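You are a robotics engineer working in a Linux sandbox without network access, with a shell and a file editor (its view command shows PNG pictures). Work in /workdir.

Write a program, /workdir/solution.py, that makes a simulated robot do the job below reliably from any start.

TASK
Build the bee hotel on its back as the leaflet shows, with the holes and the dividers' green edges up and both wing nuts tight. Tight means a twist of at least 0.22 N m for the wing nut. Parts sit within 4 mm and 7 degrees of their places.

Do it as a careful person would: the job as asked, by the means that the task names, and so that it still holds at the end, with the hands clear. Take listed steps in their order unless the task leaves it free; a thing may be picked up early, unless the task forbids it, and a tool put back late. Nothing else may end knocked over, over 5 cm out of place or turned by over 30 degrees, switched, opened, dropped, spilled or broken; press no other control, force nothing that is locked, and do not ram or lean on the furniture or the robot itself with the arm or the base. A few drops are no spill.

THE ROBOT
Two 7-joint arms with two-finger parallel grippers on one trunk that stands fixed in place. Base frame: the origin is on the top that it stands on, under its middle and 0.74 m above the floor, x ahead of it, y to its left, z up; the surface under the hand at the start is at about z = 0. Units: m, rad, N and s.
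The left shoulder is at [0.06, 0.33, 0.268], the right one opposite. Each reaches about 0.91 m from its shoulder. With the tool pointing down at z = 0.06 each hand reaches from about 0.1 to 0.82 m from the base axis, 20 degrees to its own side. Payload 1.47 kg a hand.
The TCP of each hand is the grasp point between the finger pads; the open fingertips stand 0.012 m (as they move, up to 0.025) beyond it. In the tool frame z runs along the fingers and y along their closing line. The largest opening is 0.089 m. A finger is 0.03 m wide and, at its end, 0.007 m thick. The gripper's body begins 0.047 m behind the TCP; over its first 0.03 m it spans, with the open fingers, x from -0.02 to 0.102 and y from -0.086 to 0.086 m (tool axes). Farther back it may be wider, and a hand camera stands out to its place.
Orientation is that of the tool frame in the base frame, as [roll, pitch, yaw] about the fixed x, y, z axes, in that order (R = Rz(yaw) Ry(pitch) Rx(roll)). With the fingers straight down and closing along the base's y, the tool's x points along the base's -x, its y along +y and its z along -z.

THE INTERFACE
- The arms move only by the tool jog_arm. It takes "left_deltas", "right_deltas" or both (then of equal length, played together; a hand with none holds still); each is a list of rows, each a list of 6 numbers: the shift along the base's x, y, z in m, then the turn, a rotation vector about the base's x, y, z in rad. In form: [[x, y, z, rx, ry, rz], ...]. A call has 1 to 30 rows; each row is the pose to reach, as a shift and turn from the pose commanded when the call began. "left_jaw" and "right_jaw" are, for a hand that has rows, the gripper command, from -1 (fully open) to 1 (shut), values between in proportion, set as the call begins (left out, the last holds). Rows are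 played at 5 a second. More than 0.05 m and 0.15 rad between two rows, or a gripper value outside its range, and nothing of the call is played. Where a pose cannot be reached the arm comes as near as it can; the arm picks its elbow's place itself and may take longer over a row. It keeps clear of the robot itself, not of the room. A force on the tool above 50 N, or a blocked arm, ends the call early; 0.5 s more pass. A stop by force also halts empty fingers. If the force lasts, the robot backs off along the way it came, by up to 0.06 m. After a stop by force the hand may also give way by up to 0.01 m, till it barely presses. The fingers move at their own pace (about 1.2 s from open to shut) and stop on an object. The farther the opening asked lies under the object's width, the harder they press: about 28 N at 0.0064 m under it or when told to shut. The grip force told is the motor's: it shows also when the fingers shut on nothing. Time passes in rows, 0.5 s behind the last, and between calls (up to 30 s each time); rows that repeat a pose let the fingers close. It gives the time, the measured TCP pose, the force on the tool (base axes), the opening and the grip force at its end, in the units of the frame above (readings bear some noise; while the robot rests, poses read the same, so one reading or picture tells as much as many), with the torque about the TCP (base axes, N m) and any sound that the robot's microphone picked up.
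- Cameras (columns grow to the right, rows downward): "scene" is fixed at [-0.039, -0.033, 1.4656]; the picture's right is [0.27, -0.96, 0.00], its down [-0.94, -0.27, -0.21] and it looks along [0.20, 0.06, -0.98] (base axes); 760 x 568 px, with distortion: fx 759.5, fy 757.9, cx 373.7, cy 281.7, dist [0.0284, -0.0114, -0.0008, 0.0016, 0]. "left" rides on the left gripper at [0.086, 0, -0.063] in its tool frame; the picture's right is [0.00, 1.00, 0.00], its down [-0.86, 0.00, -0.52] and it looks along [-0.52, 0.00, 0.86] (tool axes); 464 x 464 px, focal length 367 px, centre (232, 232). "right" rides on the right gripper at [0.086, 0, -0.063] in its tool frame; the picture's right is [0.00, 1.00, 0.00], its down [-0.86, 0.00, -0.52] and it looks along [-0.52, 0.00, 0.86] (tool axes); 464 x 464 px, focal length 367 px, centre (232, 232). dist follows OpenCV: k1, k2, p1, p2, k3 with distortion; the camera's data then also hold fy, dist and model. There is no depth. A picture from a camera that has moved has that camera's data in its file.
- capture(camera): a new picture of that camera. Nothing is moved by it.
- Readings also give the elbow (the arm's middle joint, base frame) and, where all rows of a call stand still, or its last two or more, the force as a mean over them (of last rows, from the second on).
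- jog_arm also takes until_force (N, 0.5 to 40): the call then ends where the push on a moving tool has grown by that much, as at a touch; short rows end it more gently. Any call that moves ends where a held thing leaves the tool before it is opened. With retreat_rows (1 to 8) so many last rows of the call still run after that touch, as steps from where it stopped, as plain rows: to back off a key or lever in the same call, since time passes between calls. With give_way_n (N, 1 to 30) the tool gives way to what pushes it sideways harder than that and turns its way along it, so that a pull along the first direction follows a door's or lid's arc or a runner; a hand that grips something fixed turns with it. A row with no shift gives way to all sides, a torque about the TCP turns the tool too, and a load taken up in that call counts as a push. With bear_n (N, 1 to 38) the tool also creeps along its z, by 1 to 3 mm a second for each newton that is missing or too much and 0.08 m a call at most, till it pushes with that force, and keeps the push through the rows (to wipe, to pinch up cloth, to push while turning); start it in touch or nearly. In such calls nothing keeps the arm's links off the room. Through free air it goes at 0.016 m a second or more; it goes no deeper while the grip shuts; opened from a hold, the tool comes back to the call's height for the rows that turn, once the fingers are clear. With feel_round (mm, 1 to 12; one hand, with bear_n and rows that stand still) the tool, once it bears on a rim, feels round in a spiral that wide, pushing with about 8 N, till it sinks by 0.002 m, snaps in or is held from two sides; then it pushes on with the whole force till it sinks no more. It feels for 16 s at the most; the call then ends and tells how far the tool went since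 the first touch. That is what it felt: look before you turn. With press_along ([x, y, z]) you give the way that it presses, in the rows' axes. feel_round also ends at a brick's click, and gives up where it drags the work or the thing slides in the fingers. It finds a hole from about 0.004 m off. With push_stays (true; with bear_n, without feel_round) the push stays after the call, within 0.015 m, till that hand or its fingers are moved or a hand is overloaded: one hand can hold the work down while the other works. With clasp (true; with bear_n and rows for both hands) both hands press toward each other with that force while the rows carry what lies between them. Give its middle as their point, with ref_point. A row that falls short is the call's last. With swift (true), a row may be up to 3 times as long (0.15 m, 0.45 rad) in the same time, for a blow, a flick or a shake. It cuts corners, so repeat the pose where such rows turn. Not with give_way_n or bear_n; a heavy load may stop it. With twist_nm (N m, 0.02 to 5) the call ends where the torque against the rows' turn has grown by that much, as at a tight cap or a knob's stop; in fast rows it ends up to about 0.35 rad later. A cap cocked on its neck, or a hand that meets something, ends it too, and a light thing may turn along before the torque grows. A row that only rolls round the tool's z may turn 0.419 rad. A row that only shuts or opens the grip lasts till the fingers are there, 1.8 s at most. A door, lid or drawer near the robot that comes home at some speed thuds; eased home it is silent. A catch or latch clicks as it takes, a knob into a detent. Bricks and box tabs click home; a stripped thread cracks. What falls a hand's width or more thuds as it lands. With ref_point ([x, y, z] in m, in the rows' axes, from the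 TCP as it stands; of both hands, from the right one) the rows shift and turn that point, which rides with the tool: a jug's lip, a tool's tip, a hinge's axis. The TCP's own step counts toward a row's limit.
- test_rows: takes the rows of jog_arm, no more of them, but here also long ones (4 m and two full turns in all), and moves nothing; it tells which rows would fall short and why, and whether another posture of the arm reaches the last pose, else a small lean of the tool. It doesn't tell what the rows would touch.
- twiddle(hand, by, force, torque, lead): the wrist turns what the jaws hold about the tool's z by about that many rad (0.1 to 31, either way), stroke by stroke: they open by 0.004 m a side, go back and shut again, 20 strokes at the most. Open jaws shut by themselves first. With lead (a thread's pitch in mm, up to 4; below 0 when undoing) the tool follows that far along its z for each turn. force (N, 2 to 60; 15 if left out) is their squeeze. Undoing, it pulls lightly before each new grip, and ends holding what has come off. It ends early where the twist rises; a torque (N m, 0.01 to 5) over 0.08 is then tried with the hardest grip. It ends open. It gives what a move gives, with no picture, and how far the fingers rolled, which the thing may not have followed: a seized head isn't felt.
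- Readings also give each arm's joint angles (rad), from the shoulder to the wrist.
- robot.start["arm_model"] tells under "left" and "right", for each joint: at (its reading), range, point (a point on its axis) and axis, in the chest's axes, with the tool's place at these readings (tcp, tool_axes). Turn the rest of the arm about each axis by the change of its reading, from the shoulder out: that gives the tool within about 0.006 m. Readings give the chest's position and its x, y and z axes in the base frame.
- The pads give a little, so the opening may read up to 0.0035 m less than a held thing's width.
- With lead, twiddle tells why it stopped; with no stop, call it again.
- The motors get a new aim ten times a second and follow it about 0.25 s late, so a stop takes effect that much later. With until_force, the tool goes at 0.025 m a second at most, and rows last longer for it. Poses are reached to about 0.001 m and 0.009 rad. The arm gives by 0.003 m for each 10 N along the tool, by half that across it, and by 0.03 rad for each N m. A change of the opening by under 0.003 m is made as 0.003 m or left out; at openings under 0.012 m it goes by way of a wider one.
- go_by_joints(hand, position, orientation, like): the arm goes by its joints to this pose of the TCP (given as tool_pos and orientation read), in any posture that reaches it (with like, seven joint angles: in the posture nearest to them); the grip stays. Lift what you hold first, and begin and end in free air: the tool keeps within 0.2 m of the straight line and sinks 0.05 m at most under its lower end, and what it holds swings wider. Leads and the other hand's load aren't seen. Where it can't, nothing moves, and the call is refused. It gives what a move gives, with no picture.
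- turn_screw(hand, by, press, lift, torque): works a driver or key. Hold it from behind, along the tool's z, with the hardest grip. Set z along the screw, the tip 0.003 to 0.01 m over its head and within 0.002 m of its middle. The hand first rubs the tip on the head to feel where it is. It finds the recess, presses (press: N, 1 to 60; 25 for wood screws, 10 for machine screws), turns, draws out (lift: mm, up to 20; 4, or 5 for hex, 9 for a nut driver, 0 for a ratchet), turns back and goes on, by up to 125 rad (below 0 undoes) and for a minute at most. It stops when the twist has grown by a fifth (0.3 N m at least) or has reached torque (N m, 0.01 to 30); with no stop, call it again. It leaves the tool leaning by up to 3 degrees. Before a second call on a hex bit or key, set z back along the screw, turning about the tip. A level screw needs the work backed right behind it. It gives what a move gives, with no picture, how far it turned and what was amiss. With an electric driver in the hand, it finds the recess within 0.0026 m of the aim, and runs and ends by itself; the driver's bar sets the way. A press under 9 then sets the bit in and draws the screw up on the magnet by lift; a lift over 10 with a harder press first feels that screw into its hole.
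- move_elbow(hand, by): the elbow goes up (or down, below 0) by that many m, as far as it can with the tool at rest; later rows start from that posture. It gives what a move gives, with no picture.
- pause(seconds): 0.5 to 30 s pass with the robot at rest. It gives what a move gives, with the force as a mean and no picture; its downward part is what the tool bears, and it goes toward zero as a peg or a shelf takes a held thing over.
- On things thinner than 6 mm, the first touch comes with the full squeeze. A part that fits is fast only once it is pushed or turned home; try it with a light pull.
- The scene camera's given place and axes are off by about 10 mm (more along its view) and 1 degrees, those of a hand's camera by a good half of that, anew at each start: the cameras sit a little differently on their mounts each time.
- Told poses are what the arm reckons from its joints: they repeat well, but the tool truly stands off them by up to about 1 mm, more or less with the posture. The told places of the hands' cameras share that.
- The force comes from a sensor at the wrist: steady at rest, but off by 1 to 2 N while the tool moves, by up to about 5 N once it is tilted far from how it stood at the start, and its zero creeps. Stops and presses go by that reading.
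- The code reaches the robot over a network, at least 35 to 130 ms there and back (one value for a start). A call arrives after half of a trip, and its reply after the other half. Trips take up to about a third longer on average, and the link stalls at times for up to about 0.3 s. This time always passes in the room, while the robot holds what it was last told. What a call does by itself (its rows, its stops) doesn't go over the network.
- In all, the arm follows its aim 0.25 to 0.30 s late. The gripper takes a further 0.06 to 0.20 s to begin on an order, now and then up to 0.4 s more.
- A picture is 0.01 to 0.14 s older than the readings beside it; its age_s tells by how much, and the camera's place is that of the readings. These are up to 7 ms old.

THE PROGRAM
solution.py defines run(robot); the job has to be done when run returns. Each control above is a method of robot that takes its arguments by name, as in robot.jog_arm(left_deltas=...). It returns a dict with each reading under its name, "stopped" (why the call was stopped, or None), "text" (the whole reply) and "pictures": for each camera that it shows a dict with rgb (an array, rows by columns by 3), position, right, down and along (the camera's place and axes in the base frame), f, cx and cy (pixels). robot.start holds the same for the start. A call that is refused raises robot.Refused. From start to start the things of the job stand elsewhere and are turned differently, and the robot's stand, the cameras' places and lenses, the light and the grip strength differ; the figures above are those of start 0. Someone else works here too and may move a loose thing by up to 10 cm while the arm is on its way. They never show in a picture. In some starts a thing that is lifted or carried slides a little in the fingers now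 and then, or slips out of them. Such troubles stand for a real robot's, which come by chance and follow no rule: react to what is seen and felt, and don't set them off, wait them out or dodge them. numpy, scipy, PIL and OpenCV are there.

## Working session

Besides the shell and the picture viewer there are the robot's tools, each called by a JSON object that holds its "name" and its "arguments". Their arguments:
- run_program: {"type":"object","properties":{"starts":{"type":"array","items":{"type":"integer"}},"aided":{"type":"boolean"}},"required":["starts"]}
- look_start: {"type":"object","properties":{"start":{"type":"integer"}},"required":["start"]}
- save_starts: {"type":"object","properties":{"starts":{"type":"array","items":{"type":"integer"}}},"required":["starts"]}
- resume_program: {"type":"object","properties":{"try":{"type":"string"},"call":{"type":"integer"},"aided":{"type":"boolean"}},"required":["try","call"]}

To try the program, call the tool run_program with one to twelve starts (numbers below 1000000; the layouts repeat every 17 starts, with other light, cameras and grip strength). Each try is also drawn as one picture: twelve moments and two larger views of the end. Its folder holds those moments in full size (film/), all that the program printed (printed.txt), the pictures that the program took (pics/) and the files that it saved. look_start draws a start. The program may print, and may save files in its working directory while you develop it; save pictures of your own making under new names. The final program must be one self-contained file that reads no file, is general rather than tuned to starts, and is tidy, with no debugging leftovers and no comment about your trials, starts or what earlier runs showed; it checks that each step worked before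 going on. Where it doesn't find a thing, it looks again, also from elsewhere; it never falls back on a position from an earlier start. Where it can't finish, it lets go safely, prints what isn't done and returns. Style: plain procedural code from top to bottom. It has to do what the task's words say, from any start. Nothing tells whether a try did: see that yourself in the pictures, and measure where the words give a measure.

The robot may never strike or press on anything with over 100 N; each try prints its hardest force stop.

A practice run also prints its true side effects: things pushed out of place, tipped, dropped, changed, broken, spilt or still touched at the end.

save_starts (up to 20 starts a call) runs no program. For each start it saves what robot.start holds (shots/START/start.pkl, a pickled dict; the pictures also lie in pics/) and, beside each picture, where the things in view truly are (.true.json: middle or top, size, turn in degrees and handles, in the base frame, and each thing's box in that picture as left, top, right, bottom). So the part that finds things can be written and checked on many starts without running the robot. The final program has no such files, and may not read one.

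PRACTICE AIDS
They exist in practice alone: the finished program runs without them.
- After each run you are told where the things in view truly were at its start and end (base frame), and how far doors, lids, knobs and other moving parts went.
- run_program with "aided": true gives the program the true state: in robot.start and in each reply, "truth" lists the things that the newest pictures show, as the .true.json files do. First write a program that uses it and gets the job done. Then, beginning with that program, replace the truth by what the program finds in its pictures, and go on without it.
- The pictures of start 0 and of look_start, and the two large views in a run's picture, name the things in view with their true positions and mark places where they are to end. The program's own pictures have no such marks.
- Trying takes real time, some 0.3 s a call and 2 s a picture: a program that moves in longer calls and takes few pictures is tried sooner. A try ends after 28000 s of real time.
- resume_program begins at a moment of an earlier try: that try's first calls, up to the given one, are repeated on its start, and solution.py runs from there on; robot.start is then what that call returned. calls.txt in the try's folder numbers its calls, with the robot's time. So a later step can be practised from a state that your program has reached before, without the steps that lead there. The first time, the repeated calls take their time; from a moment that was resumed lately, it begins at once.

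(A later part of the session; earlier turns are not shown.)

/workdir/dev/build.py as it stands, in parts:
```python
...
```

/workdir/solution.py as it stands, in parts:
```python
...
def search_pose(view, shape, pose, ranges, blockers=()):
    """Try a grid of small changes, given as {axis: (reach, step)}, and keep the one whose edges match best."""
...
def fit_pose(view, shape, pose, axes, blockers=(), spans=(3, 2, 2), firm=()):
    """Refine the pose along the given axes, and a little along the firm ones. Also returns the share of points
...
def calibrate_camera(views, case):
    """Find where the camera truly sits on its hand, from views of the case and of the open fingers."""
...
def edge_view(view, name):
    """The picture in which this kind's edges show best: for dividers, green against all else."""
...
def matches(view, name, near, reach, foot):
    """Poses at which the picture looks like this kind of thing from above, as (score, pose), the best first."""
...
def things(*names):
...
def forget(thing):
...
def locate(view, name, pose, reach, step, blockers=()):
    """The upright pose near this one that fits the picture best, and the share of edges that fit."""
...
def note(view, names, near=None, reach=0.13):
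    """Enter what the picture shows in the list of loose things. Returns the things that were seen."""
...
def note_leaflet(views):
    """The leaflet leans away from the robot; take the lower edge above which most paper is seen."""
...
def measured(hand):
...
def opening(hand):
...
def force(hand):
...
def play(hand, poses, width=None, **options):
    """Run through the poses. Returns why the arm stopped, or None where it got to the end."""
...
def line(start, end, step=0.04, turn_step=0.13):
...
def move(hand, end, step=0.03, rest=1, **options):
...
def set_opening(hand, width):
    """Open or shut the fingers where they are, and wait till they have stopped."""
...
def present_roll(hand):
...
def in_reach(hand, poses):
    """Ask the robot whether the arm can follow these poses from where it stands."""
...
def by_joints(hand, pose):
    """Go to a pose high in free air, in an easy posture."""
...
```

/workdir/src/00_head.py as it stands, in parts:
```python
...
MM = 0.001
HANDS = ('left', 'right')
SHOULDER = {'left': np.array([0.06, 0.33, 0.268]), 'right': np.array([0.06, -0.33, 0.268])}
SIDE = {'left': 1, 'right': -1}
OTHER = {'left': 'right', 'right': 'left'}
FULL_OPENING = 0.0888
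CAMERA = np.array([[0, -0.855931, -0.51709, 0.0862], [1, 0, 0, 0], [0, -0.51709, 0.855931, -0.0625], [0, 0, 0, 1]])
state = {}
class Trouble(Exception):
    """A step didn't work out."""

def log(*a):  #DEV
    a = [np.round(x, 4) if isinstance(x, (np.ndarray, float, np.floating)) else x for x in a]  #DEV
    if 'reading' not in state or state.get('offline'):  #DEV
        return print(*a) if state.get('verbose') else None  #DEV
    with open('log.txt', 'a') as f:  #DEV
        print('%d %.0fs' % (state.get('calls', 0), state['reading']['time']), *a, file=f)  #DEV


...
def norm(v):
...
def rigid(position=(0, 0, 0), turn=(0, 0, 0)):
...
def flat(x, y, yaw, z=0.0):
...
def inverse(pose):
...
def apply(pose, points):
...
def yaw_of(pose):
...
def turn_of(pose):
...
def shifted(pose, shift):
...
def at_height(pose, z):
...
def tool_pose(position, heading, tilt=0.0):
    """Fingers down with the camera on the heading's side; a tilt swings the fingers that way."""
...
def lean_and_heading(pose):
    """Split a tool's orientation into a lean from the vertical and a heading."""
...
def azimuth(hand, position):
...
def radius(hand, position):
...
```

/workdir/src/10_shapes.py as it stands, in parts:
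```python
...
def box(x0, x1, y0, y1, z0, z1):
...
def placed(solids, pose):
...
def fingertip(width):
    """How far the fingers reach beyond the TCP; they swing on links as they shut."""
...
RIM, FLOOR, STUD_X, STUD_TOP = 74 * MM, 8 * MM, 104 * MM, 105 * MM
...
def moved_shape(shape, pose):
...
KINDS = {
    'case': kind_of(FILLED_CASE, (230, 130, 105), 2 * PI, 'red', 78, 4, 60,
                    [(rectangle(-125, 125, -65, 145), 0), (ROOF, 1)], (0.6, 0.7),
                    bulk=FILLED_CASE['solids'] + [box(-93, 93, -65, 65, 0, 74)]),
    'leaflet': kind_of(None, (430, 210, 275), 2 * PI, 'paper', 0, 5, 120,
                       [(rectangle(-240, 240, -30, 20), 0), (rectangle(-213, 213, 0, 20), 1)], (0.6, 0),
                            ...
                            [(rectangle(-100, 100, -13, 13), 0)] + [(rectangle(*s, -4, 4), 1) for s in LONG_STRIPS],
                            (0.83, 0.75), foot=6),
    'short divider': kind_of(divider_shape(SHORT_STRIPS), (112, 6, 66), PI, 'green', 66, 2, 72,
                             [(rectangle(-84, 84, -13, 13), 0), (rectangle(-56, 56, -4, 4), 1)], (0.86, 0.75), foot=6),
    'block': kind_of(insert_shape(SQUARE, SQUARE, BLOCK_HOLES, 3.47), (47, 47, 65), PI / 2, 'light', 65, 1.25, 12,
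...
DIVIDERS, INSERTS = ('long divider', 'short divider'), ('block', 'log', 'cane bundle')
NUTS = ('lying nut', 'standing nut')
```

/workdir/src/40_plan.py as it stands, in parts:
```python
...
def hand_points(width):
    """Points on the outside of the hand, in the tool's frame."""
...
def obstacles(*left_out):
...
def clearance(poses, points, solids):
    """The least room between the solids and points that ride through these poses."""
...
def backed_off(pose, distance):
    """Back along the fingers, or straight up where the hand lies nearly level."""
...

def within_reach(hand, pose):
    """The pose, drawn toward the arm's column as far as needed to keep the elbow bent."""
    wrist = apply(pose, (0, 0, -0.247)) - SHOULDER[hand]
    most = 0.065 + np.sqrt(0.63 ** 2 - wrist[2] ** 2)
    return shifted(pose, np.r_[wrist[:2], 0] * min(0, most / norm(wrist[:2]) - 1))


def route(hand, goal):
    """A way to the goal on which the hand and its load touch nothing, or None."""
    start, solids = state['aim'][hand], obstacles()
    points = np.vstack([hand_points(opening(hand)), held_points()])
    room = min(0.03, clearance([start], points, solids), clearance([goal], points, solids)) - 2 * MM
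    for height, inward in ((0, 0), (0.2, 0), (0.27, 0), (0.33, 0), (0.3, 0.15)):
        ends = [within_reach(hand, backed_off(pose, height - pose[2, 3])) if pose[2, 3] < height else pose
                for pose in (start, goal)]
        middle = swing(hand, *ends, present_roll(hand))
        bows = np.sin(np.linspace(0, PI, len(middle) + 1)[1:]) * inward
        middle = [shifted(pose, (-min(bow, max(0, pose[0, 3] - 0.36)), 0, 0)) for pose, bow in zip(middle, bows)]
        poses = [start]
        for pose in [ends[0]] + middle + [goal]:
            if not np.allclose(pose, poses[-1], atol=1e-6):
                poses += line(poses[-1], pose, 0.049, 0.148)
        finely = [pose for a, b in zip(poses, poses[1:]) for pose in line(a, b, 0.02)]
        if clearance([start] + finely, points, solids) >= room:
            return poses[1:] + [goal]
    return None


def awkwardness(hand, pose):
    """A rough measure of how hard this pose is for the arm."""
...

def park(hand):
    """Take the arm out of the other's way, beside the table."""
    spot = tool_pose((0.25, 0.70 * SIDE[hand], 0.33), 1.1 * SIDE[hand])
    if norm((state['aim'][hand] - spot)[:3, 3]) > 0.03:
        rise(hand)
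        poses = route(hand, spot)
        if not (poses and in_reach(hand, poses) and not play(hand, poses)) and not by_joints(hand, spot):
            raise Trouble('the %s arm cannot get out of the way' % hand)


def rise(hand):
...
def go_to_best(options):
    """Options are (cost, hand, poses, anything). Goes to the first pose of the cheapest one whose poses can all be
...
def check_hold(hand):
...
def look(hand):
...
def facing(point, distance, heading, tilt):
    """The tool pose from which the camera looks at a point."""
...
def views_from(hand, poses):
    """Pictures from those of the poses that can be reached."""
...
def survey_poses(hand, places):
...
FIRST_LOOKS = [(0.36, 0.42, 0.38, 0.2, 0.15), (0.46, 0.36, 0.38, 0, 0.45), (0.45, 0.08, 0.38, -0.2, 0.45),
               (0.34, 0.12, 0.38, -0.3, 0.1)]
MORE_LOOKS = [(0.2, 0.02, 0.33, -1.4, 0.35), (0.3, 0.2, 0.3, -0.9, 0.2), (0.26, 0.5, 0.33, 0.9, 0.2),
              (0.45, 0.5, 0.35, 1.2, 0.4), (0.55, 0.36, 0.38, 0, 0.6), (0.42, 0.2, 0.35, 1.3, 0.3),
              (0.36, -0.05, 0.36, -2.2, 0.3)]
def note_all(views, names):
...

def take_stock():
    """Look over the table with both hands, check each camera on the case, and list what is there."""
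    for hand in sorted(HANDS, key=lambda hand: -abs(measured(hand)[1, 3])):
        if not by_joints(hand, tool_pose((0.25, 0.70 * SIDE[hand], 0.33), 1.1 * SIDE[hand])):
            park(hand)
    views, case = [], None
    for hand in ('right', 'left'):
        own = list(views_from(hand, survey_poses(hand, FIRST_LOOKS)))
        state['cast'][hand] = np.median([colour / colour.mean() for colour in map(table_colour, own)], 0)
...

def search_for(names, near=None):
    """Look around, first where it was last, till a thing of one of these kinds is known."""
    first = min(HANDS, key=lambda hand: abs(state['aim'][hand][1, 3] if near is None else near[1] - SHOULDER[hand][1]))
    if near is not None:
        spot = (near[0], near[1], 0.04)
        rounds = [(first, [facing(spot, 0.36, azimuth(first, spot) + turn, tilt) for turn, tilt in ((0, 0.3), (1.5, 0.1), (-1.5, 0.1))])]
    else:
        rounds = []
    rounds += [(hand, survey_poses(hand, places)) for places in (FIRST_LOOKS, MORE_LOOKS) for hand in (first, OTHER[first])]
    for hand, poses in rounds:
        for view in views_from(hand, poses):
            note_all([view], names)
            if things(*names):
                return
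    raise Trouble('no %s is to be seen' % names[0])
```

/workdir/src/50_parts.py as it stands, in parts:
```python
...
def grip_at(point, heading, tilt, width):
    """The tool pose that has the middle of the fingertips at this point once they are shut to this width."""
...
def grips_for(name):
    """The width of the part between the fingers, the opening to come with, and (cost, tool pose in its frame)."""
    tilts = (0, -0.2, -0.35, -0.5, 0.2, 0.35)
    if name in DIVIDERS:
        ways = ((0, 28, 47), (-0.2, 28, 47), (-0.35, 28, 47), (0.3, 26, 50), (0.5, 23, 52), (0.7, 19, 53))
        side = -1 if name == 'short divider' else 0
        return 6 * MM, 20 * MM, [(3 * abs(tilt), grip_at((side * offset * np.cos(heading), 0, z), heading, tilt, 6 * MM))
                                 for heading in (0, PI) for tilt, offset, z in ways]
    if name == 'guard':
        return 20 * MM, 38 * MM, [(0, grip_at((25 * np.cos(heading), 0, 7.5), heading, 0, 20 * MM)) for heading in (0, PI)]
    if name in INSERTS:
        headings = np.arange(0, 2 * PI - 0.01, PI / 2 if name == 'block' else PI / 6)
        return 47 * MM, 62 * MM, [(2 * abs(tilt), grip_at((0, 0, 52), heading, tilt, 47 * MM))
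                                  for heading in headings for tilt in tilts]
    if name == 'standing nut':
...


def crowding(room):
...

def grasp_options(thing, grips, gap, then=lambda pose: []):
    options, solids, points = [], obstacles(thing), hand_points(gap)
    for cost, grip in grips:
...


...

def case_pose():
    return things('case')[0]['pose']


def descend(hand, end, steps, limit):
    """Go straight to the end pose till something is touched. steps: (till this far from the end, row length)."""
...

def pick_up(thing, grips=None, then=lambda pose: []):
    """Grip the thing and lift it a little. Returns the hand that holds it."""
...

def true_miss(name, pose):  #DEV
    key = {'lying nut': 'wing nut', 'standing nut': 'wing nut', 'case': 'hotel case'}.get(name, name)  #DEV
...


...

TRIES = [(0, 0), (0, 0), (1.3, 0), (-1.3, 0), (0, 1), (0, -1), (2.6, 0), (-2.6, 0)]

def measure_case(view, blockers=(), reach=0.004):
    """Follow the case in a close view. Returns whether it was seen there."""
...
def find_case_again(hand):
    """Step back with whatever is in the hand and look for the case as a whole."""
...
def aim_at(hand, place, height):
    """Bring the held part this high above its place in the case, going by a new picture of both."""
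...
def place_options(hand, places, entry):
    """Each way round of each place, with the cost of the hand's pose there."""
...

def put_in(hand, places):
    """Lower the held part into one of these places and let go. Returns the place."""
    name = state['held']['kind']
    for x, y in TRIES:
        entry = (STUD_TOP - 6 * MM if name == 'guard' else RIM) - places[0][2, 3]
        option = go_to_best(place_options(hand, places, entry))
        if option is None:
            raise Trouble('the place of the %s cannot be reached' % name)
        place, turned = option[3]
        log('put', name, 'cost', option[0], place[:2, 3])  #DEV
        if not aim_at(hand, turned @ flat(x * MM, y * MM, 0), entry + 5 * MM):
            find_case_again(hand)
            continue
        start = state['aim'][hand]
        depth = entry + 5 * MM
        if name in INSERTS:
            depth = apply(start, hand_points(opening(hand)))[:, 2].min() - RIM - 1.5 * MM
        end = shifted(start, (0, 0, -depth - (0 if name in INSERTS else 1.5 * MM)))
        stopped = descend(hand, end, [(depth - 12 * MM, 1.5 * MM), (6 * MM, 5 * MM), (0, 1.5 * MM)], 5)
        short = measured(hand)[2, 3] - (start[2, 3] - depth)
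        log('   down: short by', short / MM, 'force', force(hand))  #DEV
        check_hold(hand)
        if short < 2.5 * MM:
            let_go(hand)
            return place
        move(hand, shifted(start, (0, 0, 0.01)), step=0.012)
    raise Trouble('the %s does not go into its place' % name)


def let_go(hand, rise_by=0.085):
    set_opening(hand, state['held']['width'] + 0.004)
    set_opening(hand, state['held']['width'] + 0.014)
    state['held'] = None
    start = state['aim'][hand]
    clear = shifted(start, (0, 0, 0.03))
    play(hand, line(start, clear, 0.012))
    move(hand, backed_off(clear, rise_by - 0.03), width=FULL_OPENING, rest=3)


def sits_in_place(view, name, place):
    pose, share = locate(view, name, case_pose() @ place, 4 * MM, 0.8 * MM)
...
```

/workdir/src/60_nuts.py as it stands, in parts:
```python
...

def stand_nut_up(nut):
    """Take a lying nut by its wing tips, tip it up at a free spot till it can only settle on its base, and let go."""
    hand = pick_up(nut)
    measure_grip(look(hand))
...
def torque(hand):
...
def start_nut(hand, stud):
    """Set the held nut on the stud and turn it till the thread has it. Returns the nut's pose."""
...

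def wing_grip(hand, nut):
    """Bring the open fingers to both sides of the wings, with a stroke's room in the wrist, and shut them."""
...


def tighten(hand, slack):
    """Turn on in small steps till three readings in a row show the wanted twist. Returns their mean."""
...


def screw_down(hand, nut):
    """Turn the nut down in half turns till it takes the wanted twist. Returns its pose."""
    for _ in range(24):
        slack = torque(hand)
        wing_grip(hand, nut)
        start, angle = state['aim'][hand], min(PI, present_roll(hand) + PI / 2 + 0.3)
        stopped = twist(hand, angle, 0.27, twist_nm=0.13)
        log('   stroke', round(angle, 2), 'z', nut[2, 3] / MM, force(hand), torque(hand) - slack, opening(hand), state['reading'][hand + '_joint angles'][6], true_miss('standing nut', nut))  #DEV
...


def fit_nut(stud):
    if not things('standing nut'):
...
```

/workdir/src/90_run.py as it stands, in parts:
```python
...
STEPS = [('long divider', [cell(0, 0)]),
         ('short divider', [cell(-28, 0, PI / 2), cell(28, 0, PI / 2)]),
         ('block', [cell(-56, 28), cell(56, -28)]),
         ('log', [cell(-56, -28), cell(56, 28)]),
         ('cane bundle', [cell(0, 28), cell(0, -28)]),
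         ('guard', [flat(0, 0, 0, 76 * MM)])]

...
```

View /workdir/tmp/a.png

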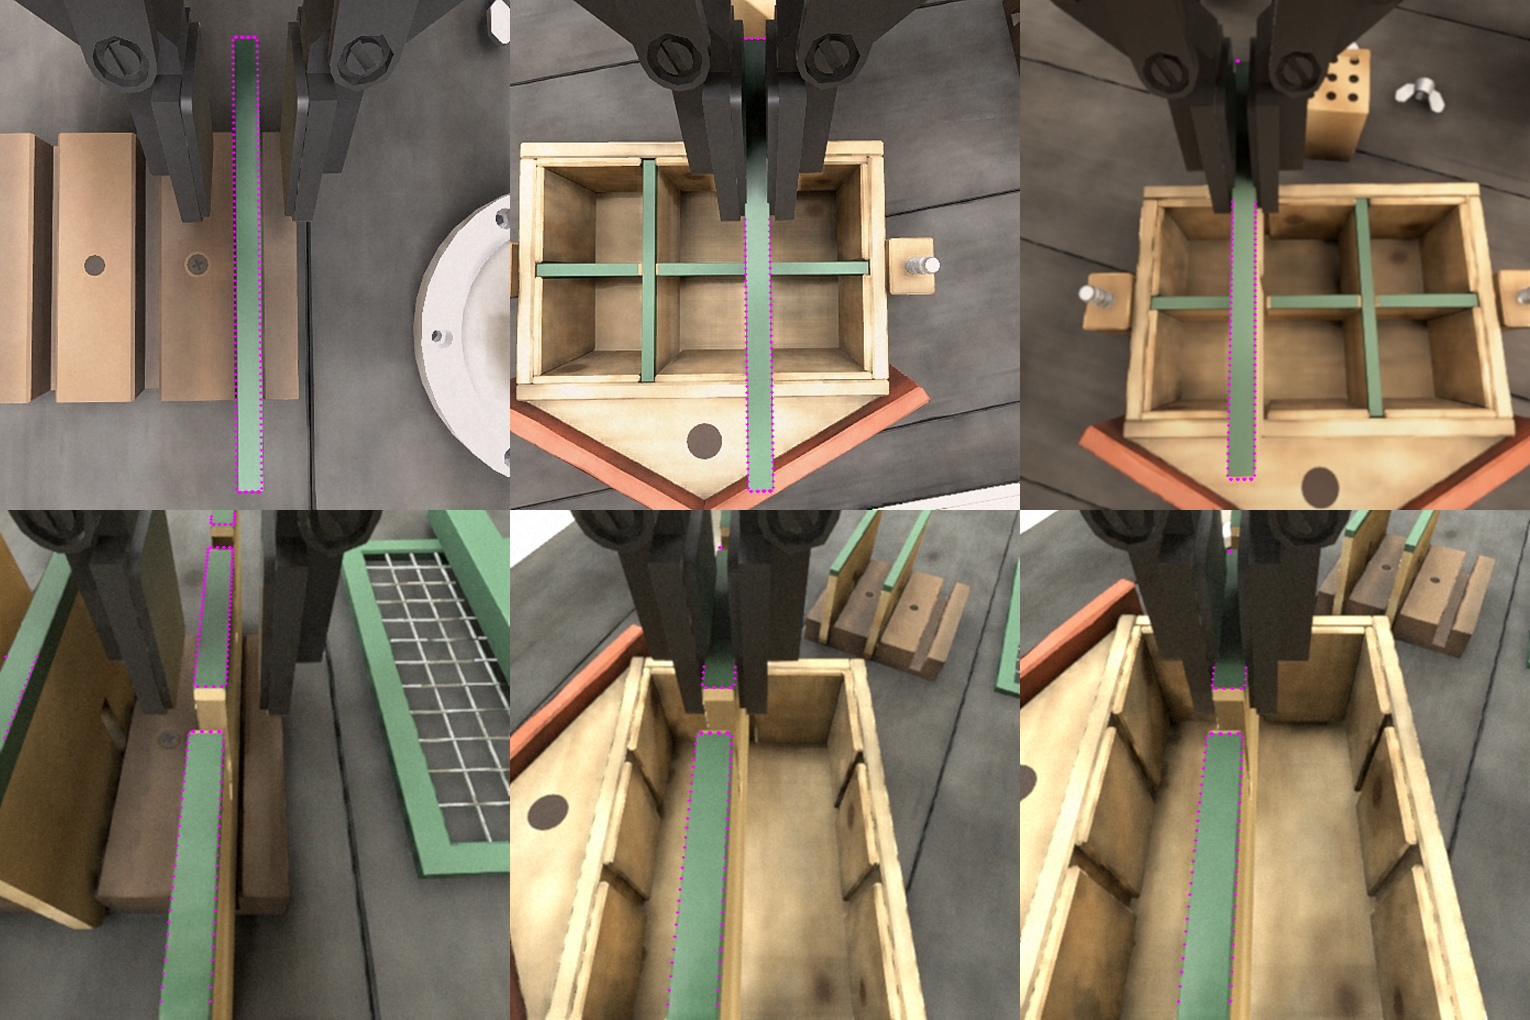

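```bash
cd /workdir && grep -E "^(11[5-9]|12[0-9]|14[5-9]|15[0-9]) " runs/019_start6/log.txt | cut -c1-170; echo; grep -E "^(18[0-9]|19[0-3]) " runs/019_start5/log.txt | cut -c1-190;  grep -E "^(31[3-9]|32[0-9]) " runs/019_start5/log.txt | cut -c1-190; python3 dev/tools.py 019_start6 3 1.1 121 152
```

```text
118 189s    case 0.8003 [-0.1009  0.0069] 0.0762 TRUE [ 1.  -0.   0.5] yaw 0.1 tilt 0
118 189s    sits long divider 0.8368 [ 1.0752 -0.3054] 0.0846 TRUE [ 0.  -0.3  0. ] yaw 0.0 tilt 0
118 189s checkpoint 1
120 193s pick short divider left cost 1.6456 at [0.2804 0.349 ] lean 0.0
121 193s      seen short divider 0.9342 0.697 [0.2798 0.3499] 1.5691
121 193s      seen short divider 0.928 0.8917 [0.2424 0.3499] 1.5713
121 193s TROUBLE the short divider is not where it was
126 201s    test: [0.2424 0.3165 0.0798] (row 25: the arm would meet the other arm; short by 0.013 m and 0.035 rad; another posture of the arm reaches the last pose)
128 207s pick short divider left cost 1.5646 at [0.2424 0.3499] lean 0.0
129 207s      seen short divider 0.9367 0.8657 [0.2418 0.3501] 1.5686
129 207s      seen short divider 0.9053 0.9649 [0.2793 0.3498] 1.5665
149 236s    case 0.8258 [-0.2668  0.3683] 0.0494 TRUE [ 0.6 -0.7  0.5] yaw 0.2 tilt 0
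149 236s    sits short divider 0.8697 [-0.7507 -0.6828] -0.1241 TRUE [ 0.5 -0.   0. ] yaw 0.3 tilt 0
149 236s checkpoint 2
151 239s pick short divider left cost 0.5799 at [0.2793 0.3498] lean 0.0
152 239s      seen short divider 0.9399 0.7442 [0.2798 0.3503] 1.5682
152 239s TROUBLE the short divider is not where it was
157 246s      seen short divider 0.9154 0.9601 [0.2808 0.3498] 1.5681
159 251s pick short divider left cost 0.5437 at [0.2808 0.3498] lean 0.0

180 275s    near 0.032 0.8834 [ 0.0285 -0.0265] -0.0 TRUE [0.7 0.4 0.5] yaw -0.0 tilt 0
182 278s    near 0 0.6473 [-0.1718  0.1318] -0.0041 TRUE [0.9 0.5 0.5] yaw 0.2 tilt 0
184 281s    width 0.0473 force [-0.3 -0.1  0.1]
186 283s    test: [0.2135 0.175  0.0987] (row 1: the arm would meet the other arm; short by 0.033 m and 0.0 rad; another posture of the arm reaches the last pose)
187 283s    test: [0.2135 0.175  0.0987] (row 1: the arm would meet the other arm; short by 0.033 m and 0.0 rad; another posture of the arm reaches the last pose)
187 283s    NOTE straighten left True [0.935, -0.028, 0.49, 2.292, 0.021, 0.876, -0.735]
188 284s    fell short [0.0002 0.0004 0.11  ] [-0.0016 -0.      0.0007] [0.934, -0.037, 0.489, 2.285, 0.024, 0.89, -0.738]
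191 288s put block cost 0.5105 [ 0.056 -0.028]
192 288s    in hand 0.7732 [-0.7  0.   0.6] [ 0.   0.4 -0.2] width 0.0473 TRUE [0.1 1.1 0.4] yaw -0.1 tilt 0
192 288s    case 0.9274 [ 0.283  -0.1859] 0.2278 TRUE [0.2 0.4 0.5] yaw -0.2 tilt 0
313 458s    in hand 0.7109 [-0.6  0.1  0.1] [-0.1 -0.1 -0.1] width 0.0199 TRUE [-0.2  0.7 -0.2] yaw -0.4 tilt 0
313 458s    case 0.8115 [-0.4906  0.539 ] -0.0173 TRUE [-0.4  0.7  0.5] yaw -0.0 tilt 0
315 460s    in hand 0.6905 [-0.  -0.   0.1] [0.  0.3 0. ] width 0.0199 TRUE [0.2 0.6 0.5] yaw 0.2 tilt 0
315 460s    case 0.7688 [-0.0284  0.0192] -0.0128 TRUE [-0.5  0.7  0.5] yaw 0.0 tilt 0
317 466s    stop: stopped in row 15 (left hand): the force on the tool changed by as much as was asked; the commanded pose now l
317 466s    down: short by 4.1516 force [-0.7  0.7  1.1]
320 468s put guard cost 0.0599 [0. 0.]
321 468s    in hand 0.6054 [-0.2 -0.3 -0.9] [-0.6 -1.6  0.2] width 0.0199 TRUE [ 0.9  0.6 -1.6] yaw -0.3 tilt 1
321 468s    case 0.757 [-0.0668 -0.3057] -0.0287 TRUE [-0.5  0.4  0.5] yaw 0.0 tilt 0
323 470s    in hand 0.697 [0.2 0.2 0.7] [-0.5  2.4 -0.2] width 0.0199 TRUE [ 0.4 -0.   0.3] yaw -0.3 tilt 2
323 470s    case 0.6963 [0.1403 0.1231] 0.0539 TRUE [-0.4  0.5  0.5] yaw -0.0 tilt 0
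325 472s    in hand 0.6805 [ 0.  -0.   0.1] [-0.1  0.2  0. ] width 0.0199 TRUE [-0.2  0.3  0.7] yaw -0.1 tilt 0
325 472s    case 0.7135 [ 0.0168 -0.0546] 0.0121 TRUE [-0.4  0.5  0.5] yaw -0.0 tilt 0
327 478s    down: short by -0.2736 force [-0.5  0.  -0.4]
```

View /workdir/tmp/a.png

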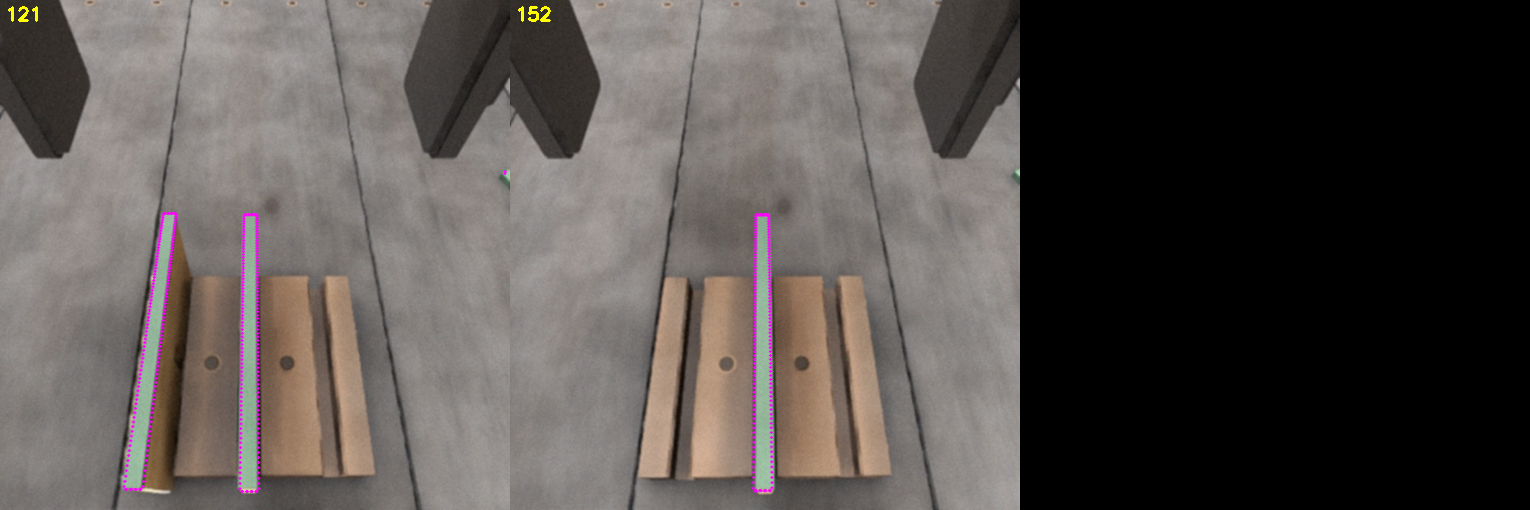

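```bash
cd /workdir && cat > dev/edit.py <<'E'
def sub(p,*pairs):
    p='/workdir/'+p; s=open(p).read()
    for a,b in pairs:
        assert a in s,(p,a)
        s=s.replace(a,b)
    open(p,'w').write(s)
def between(p,a,b,new):
    p='/workdir/'+p; s=open(p).read(); i=s.index(a); j=s.index(b,i+1) if b else len(s)
    open(p,'w').write(s[:i]+new+s[j:])
E
cd dev && python3 - <<'E'
from edit import *
sub('src/10_shapes.py',("(0.83, 0.75)","(0.83, 0.6)"),("(0.86, 0.75)","(0.86, 0.6)"))
between('src/40_plan.py','def within_reach','def route','''def within_reach(hand, pose):
    """The pose, moved clear of both arms' shoulders and near enough to keep the elbow bent."""
    for side in (OTHER[hand], hand):
        wrist = apply(pose, (0, 0, -0.247)) - SHOULDER[side]
        most = 0.065 + np.sqrt(0.63 ** 2 - wrist[2] ** 2) if side == hand else np.inf
        pose = shifted(pose, np.r_[wrist[:2], 0] * (np.clip(norm(wrist[:2]), 0.27, most) / norm(wrist[:2]) - 1))
    return pose


''')
between('src/40_plan.py','def take_stock','def search_for','''def check_camera(hand, guess):
    """Look at the case from all sides to find the camera's true place. Returns the case's pose."""
    middle = apply(guess, (0, 0.016, 0.073))
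    poses = [facing(middle, distance, azimuth(hand, middle) + turn, tilt) for distance, turn, tilt in
             ((0.27, -2, 0), (0.26, -0.7, 0.5), (0.27, 0, 0), (0.38, 0.7, 0.1), (0.27, 2, 0))]
    return calibrate_camera(list(views_from(hand, poses[::-SIDE[hand]])), guess)


def take_stock():
    """Look over the table with both hands, check each camera on the case, and list what is there."""
    for hand in sorted(HANDS, key=lambda hand: -abs(measured(hand)[1, 3])):
        if not by_joints(hand, parking(hand)):
            park(hand)
    unchecked = list(HANDS)
    for places in (FIRST_LOOKS, MORE_LOOKS, FIRST_LOOKS + MORE_LOOKS):
        views = []
        for hand in ('right', 'left'):
            own = list(views_from(hand, survey_poses(hand, places)))
            if hand not in state['cast']:
                state['cast'][hand] = np.median([colour / colour.mean() for colour in map(table_colour, own)], 0)
            views += own
        note_leaflet(views)
        found = [match for view in views for match in matches(view, 'case', None, 0, 0)]
        try:
            if not found:
                raise Trouble('the case is nowhere to be seen')
            state['things'] = things('leaflet') + [{'kind': 'case', 'pose': max(found, key=lambda match: match[0])[1]}]
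            while unchecked:
                things('case')[0]['pose'] = check_camera(unchecked[0], things('case')[0]['pose'])
                unchecked.pop(0)
            break
        except Trouble as trouble:
            log('   trouble', trouble)  #DEV
            reason = trouble
    else:
        raise reason
    note_leaflet(views)
    note_all(views, ('guard', 'lying nut') + DIVIDERS + INSERTS)
    state['rack'] = [placed([box(-48, 48, -20, 20, -6, 18)], thing['pose'])[0] for thing in things(*DIVIDERS)]
    log('stock', [(t['kind'], np.round(t['pose'][:2, 3], 3).tolist()) for t in state['things']])  #DEV


''')
sub('src/40_plan.py',("""def park(hand):
    \"\"\"Take the arm out of the other's way, beside the table.\"\"\"
    spot = tool_pose((0.25, 0.70 * SIDE[hand], 0.33), 1.1 * SIDE[hand])
""","""def parking(hand):
    return tool_pose((0.25, 0.70 * SIDE[hand], 0.33), 1.1 * SIDE[hand])


def park(hand):
    \"\"\"Take the arm out of the other's way, beside the table.\"\"\"
    spot = parking(hand)
"""))
between('src/50_parts.py',"        ways = ((0, 28","    if name == 'guard'",'''        ways = ((0, 0.55, 22, 52), (0.5, 0.7, 19, 53), (1.5, 0, 28, 47), (2.5, -0.3, 28, 47))
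        return 6 * MM, 20 * MM, [
            (cost, grip_at(((-offset if name == 'short divider' else 8) * np.cos(heading), 0, z), heading, tilt, 6 * MM))
            for heading in (0, PI) for cost, tilt, offset, z in ways]
''')
between('src/50_parts.py',"def grasp_options","def case_pose",'''def grasp_options(thing, place):
    """Each free grip for each hand, with a cost that also looks ahead to the thing's place in the case."""
    _, gap, grips = grips_for(thing['kind'])
    options, solids, points = [], obstacles(thing), hand_points(gap)
    goal = (case_pose() @ place)[:3, 3]
    ahead = {hand: 0.4 * (abs(state['aim'][hand][1, 3]) > 0.65) + 10 * max(0, 0.28 - radius(hand, goal))
             + awkwardness(hand, tool_pose(goal, azimuth(hand, goal))) for hand in HANDS}
    for cost, grip in grips:
        pose = thing['pose'] @ grip
        hover = backed_off(pose, 0.085)
        room = clearance(line(hover, pose, 0.012), points, solids)
        if thing['kind'] in DIVIDERS or room > 1 * MM:
            for hand in HANDS:
                failures = sum(hand == other and norm((tried - pose)[:3]) < 0.3 for other, tried in state['tried'])
                total = cost + crowding(room) + awkwardness(hand, pose) + ahead[hand] + 0.5 * failures
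                options.append((total, hand, [hover, pose], grip))
    return options


''')
between('src/50_parts.py',"def pick_up","def true_miss",'''def look_for(thing, view):
    """Follow a thing in a new picture. Returns how it has moved; where it isn't seen, it is struck off the list."""
    name, before = thing['kind'], thing['pose']
    names = INSERTS if name in INSERTS else NUTS if name in NUTS else [name]
    if not any(thing is seen for seen in note(view, names, before[:3, 3])):
        thing['pose'], share = locate(view, name, before, 5 * MM, MM)
        log('   NOTE not recognised, share there', share)  #DEV
        if share < max(0.5, KINDS[name]['least'][1] - 0.2):
            forget(thing)
            raise Trouble('the %s is not where it was' % name)
    if thing['kind'] != name:
        raise Trouble('the %s does not stand as it did' % name)
    return inverse(before) @ thing['pose']


def pick_up(thing, place):
    """Grip the thing and lift it a little. Returns the hand that holds it."""
    name = thing['kind']
    width, gap, _ = grips_for(name)
    for _ in range(3):
        option = go_to_best(grasp_options(thing, place))
        if option is None:
            raise Trouble('the %s cannot be reached' % name)
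        _, hand, _, grip = option
        log('pick', name, hand, 'cost', option[0], 'at', thing['pose'][:2, 3], 'lean', norm(lean_and_heading(grip)[0]))  #DEV
        if opening(hand) < gap:
            set_opening(hand, FULL_OPENING)
        change = look_for(thing, look(hand))
        if norm(change[:3, 3]) < 0.012 and abs(yaw_of(change)) < 0.15:
            break
    state['tried'].append((hand, thing['pose'] @ grip))
    for distance in (0.032, 0):
        pose = backed_off(thing['pose'] @ grip, distance)
        if distance:
            move(hand, pose, step=0.015, width=gap, rest=2)
            set_opening(hand, gap)
        elif descend(hand, pose, [(0, 0.003)], 5):
            raise Trouble('the fingers met something on their way to the %s' % name)
        now, share = locate(look(hand), name, thing['pose'], 3 * MM, 0.6 * MM)
        log('   near', distance, share, (inverse(thing['pose']) @ now)[:2, 3] / MM, yaw_of(inverse(thing['pose']) @ now), true_miss(name, now))  #DEV
        if share < 0.35:
            raise Trouble('the %s is not between the fingers' % name)
        if distance:
            thing['pose'] = now
    held_width = set_opening(hand, 0)
    log('   width', held_width, 'force', force(hand))  #DEV
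    if not -4.5 * MM < held_width - width < 2.5 * MM:
        raise Trouble('the grip on the %s is not as it should be' % name)
    forget(thing)
    state['held'] = {'kind': name, 'grip': inverse(grip), 'width': held_width, 'hand': hand, 'home': thing['pose']}
    lifted = shifted(state['aim'][hand], (0, 0, 0.03))
    play(hand, line(state['aim'][hand], lifted, 0.008) + line(lifted, backed_off(lifted, 0.05), 0.02))
    check_hold(hand)
    return hand


def measure_grip(view):
    """Find how the held part now sits in the fingers: it can slide along the pads and pivot between them.
    The camera hardly sees a divider pivot or a nut's depth, so these are left as they were."""
    held = state['held']
    name, pads = held['kind'], rigid((0, 0, fingertip(held['width']) - 7 * MM))
    view, start = edge_view(view, name), view['tool'] @ pads
    shape = moved_shape(KINDS[name]['shape'], inverse(pads) @ held['grip'])
    slides = (0, 1, 5) if name == 'standing nut' else (0, 1, 2, 5)
    pose, share = start, 0
    for axes, reach, margin in ((slides, 0, 0), (slides, 14, 0.03), (slides + (4,), 0, 0.07), (slides + (4,), 12, 0.12)):
        if share + margin < 1 and not (4 in axes and name in DIVIDERS):
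            ranges = {axis: (reach * MM, MM) if axis < 3 else (0.4, 0.02) for axis in (0, 2, 4) if axis in axes}
            guess = search_pose(view, shape, start, ranges) if reach else start
            other, other_share = fit_pose(view, shape, guess, axes, spans=(6, 4, 3, 2, 2))
            if other_share > share + margin:
                pose, share = other, other_share
    change = inverse(start) @ pose
    pose = pose @ inverse(pads) @ held['grip']
    log('   in hand', share, np.round(change[:3, 3] / MM, 1), np.degrees(turn_of(change)).round(1), 'width', view['width'], true_miss(name, pose))  #DEV
    if share < 0.45:
        raise Trouble('the %s does not sit in the fingers as it should' % name)
    held['grip'] = inverse(view['tool']) @ pose
    return pose


''')
sub('src/50_parts.py',("TRIES = [(0, 0), (0, 0), (1.3, 0), (-1.3, 0), (0, 1), (0, -1), (2.6, 0), (-2.6, 0)]","TRIES = [(0, 0), (0, 0), (1.3, 0), (-1.3, 0), (0, 0), (0, 1), (0, -1), (2.6, 0), (-2.6, 0)]"))
between('src/50_parts.py',"def put_in",None,'''def put_in(hand, places):
    """Lower the held part into one of these places and let go. Returns the place."""
    name = state['held']['kind']
    for _ in range(3):
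        entry = (STUD_TOP - 6 * MM if name == 'guard' else RIM) - places[0][2, 3]
        option = go_to_best(place_options(hand, places, entry))
        if option is None:
            raise Trouble('the place of the %s cannot be reached' % name)
        place, turned = option[3]
        x, y = TRIES[state['misses'] % len(TRIES)]
        log('put', name, 'cost', option[0], place[:2, 3], x, y)  #DEV
        if not aim_at(hand, turned @ flat(x * MM, y * MM, 0), entry + 5 * MM):
            find_case_again(hand)
            continue
        start = state['aim'][hand]
        depth = entry + 5 * MM
        if name in INSERTS:
            depth = apply(start, hand_points(opening(hand)))[:, 2].min() - RIM - 1.5 * MM
        end = shifted(start, (0, 0, -depth - (0 if name in INSERTS else 1.5 * MM)))
        descend(hand, end, [(depth - 12 * MM, 1.5 * MM), (6 * MM, 4 * MM), (0, 1.5 * MM)], 5)
        short = measured(hand)[2, 3] - (start[2, 3] - depth)
        log('   down: short by', short / MM, 'force', force(hand))  #DEV
        check_hold(hand)
        if short < 3.5 * MM:
            let_go(hand)
            return place
        state['misses'] += 1
        move(hand, shifted(start, (0, 0, 0.01)), step=0.012)
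    raise Trouble('the %s does not go into its place' % name)


def let_go(hand):
    set_opening(hand, state['held']['width'] + 0.014)
    state['held'] = None
    start = state['aim'][hand]
    clear = backed_off(start, 0.03)
    play(hand, line(start, clear, 0.012))
    move(hand, backed_off(clear, 0.055), width=FULL_OPENING, rest=3)


def sits_in_place(view, name, place):
    pose, share = locate(view, name, case_pose() @ place, 4 * MM, 0.8 * MM)
    change = inverse(case_pose() @ place) @ pose
    log('   sits', name, share, change[:2, 3] / MM, np.degrees(yaw_of(change)), true_miss(name, pose))  #DEV
    return share > 0.5 and norm(change[:3, 3]) < 3.5 * MM


def put_back(hand):
    """Set the held part down where it was taken from."""
    held = state['held']
    pose = held['home'] @ inverse(held['grip'])
    if not go_to_best([(0, hand, [shifted(pose, (0, 0, 0.035)), pose], None)]):
        pose = at_height(state['aim'][hand], pose[2, 3])
    for side in (0, 1.5, -1.5, 3, -3):
        end = shifted(pose @ rigid((0, side * MM, 0)), (0, 0, -8 * MM))
        play(hand, line(state['aim'][hand], at_height(end, max(state['aim'][hand][2, 3], pose[2, 3] + 0.03))))
        descend(hand, end, [(0.035, 0.005), (0, 0.002)], 4)
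        log('   NOTE put back', (measured(hand) - pose)[:3, 3] / MM)  #DEV
        if held['kind'] not in DIVIDERS or measured(hand)[2, 3] - pose[2, 3] < 7 * MM:
            break
    let_go(hand)
    state['things'].append({'kind': held['kind'], 'pose': held['home']})


def free_hands():
    """After a mishap: set down what is still held, and take the hands up and away."""
    try:
        if state['held']:
            check_hold(state['held']['hand'])
            put_back(state['held']['hand'])
    except Trouble as trouble:
        log('TROUBLE', trouble)  #DEV
    state['held'] = None
    for hand in HANDS:
        if state['aim'][hand][2, 3] < 0.2:
            set_opening(hand, max(opening(hand), 0.006) + 0.014)
            move(hand, backed_off(state['aim'][hand], 0.05), step=0.015)
            rise(hand)


def nearest(names, place):
    """The loose thing of these kinds that is easiest to take; it is searched for where none is known."""
    if not things(*names):
        search_for(names, state['last seen'])
    thing = min(things(*names), key=lambda t: min([option[0] for option in grasp_options(t, place)] + [99]))
    state['last seen'] = thing['pose'][:3, 3]
    return thing


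def fit_part(name, places):
    """Fetch a part of this kind, put it in one of the places and see that it sits there."""
    hand = pick_up(nearest([name], places[0]), places[0])
    place = put_in(hand, places)
    view = look(hand)
    measure_case(view, placed(KINDS[name]['bulk'], case_pose() @ place))
    if not sits_in_place(view, name, place):
        log('NOTE does not sit')  #DEV
    return place


''')
sub('src/40_plan.py',("    raise Trouble('no %s is to be seen' % names[0])","    raise Lost('no %s is to be seen' % names[0])"))
sub('src/00_head.py',("""def log(""","""class Lost(Trouble):
    \"\"\"A part is nowhere to be seen.\"\"\"


def log("""))
sub('src/60_nuts.py',("def stand_nut_up(nut):","def stand_nut_up(nut, stud):"),("hand = pick_up(nut)","hand = pick_up(nut, stud)"))
between('src/60_nuts.py',"def wing_grip","def tighten",'''def over_wings(nut, heading):
    return tool_pose(apply(nut, (0, 0, 13 * MM + fingertip(3 * MM))), heading)


def stroke_start(hand, nut):
    """The wrist's roll from which half a turn is free of the robot and of all else."""
    level, roll = over_wings(nut, yaw_of(state['aim'][hand])), present_roll(hand)
    solids, points = obstacles(things('case')[0]), hand_points(0.05)
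    for first in PI / 2 + np.array([0, 0.4, -0.4, 0.8, -0.8, 1.1, -1.1]):
        rolls = np.r_[np.linspace(roll, first + 0.1, 8), np.linspace(first + 0.1, first - PI - 0.1, 14)]
        poses = [level @ flat(0, 0, roll - other) for other in rolls]
        if clearance(poses, points, solids) > 5 * MM and in_reach(hand, poses):
            return first
    raise Trouble('the hand has no room to turn the wing nut')


def wing_grip(hand, nut, first):
    """Turn the open fingers back to both sides of the wings, as near to the given roll as may be, and shut them."""
    heading, most = yaw_of(state['aim'][hand]), first + 0.08 - present_roll(hand)
    back = most - (heading + most - yaw_of(nut)) % PI
    turns = np.linspace(0, back, int(abs(back) / 0.4) + 2)
    if play(hand, [over_wings(nut, heading + turn) for turn in turns]):
        raise Trouble('the hand cannot turn back over the wing nut')
    if not 1.5 * MM < set_opening(hand, 0) < 7 * MM:
        raise Trouble('the wings of the nut are not between the fingers')


''')
sub('src/60_nuts.py',("""    for _ in range(24):
        slack = torque(hand)
        wing_grip(hand, nut)
        start, angle = state['aim'][hand], min(PI, present_roll(hand) + PI / 2 + 0.3)
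""","""    first = stroke_start(hand, nut)
    log('   strokes from', first)  #DEV
    for _ in range(24):
        slack = torque(hand)
        wing_grip(hand, nut, first)
        start, angle = state['aim'][hand], max(0.1, present_roll(hand) - first + PI)
"""))
between('src/60_nuts.py',"def fit_nut",None,'''def fit_nut(studs):
    """Fetch a wing nut, set it on one of the studs and screw it tight."""
    stud = studs[0]
    if not things('standing nut') and nearest(NUTS, stud)['kind'] == 'lying nut':
        stand_nut_up(nearest(['lying nut'], stud), stud)
    hand = pick_up(nearest(['standing nut'], stud), stud)
    stud = min(studs, key=lambda stud: abs(radius(hand, (case_pose() @ stud)[:3, 3]) - 0.45))
    nut = start_nut(hand, stud)
    nut = screw_down(hand, nut)
    look(hand)  #DEV
    log('tight at', nut[2, 3] / MM, true_miss('standing nut', nut))  #DEV
    move(hand, shifted(state['aim'][hand], (0, 0, 0.06)), width=FULL_OPENING)
    measure_case(look(hand), reach=0.015)
    return stud


''')
between('src/90_run.py',"         ('guard', [",None,'''         ('guard', [flat(0, 0, 0, 76 * MM)]),
         ('standing nut', [flat(STUD_X, 0, 0, STUD_TOP), flat(-STUD_X, 0, 0, STUD_TOP)])]


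def free_places(places):
    return [place for place in places if not any(np.allclose(place, taken) for _, taken in state['done'])]


def begin(robot):
    state.update(robot=robot, reading=robot.start, things=[], rack=[], done=[], held=None, cast={},
                 mount={hand: CAMERA for hand in HANDS})
    state['aim'] = {hand: measured(hand) for hand in HANDS}


def checkpoint():  #DEV
    pickle.dump({k: v for k, v in state.items() if k not in ('robot', 'reading')}, open('state%03d.pk' % state['calls'], 'wb'))  #DEV
    log('checkpoint', len(state['done']))  #DEV


def fit_next(name, places):
    """Fit one part, starting over after each mishap."""
    state.update({'tried': [], 'misses': 0, 'last seen': None})
    for _ in range(8):
        try:
            state['done'].append((name, fit_nut(places) if name in NUTS else fit_part(name, places)))
            return
        except Trouble as trouble:
            log('TROUBLE', trouble)  #DEV
            checkpoint()  #DEV
            free_hands()
            reason = trouble
            if isinstance(trouble, Lost):
                break
    raise reason


def run(robot):
    begin(robot)
    try:
        if 'RESUME' in globals(): state.update(RESUME); globals().update(take_stock=lambda: None)  #DEV
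        take_stock()
        checkpoint()  #DEV
        for name, places in STEPS:
            while free_places(places):
                fit_next(name, free_places(places))
                checkpoint()  #DEV
    except Trouble as trouble:
        print('Not finished:', trouble)
        return  #DEV
    except Exception:  #DEV
        print(traceback.format_exc())  #DEV
    for hand in HANDS:
        park(hand)
''')
E
cd .. && python3 dev/build.py && python3 -m pyflakes solution.py 2>/dev/null | head
```

```text
(no output)
```

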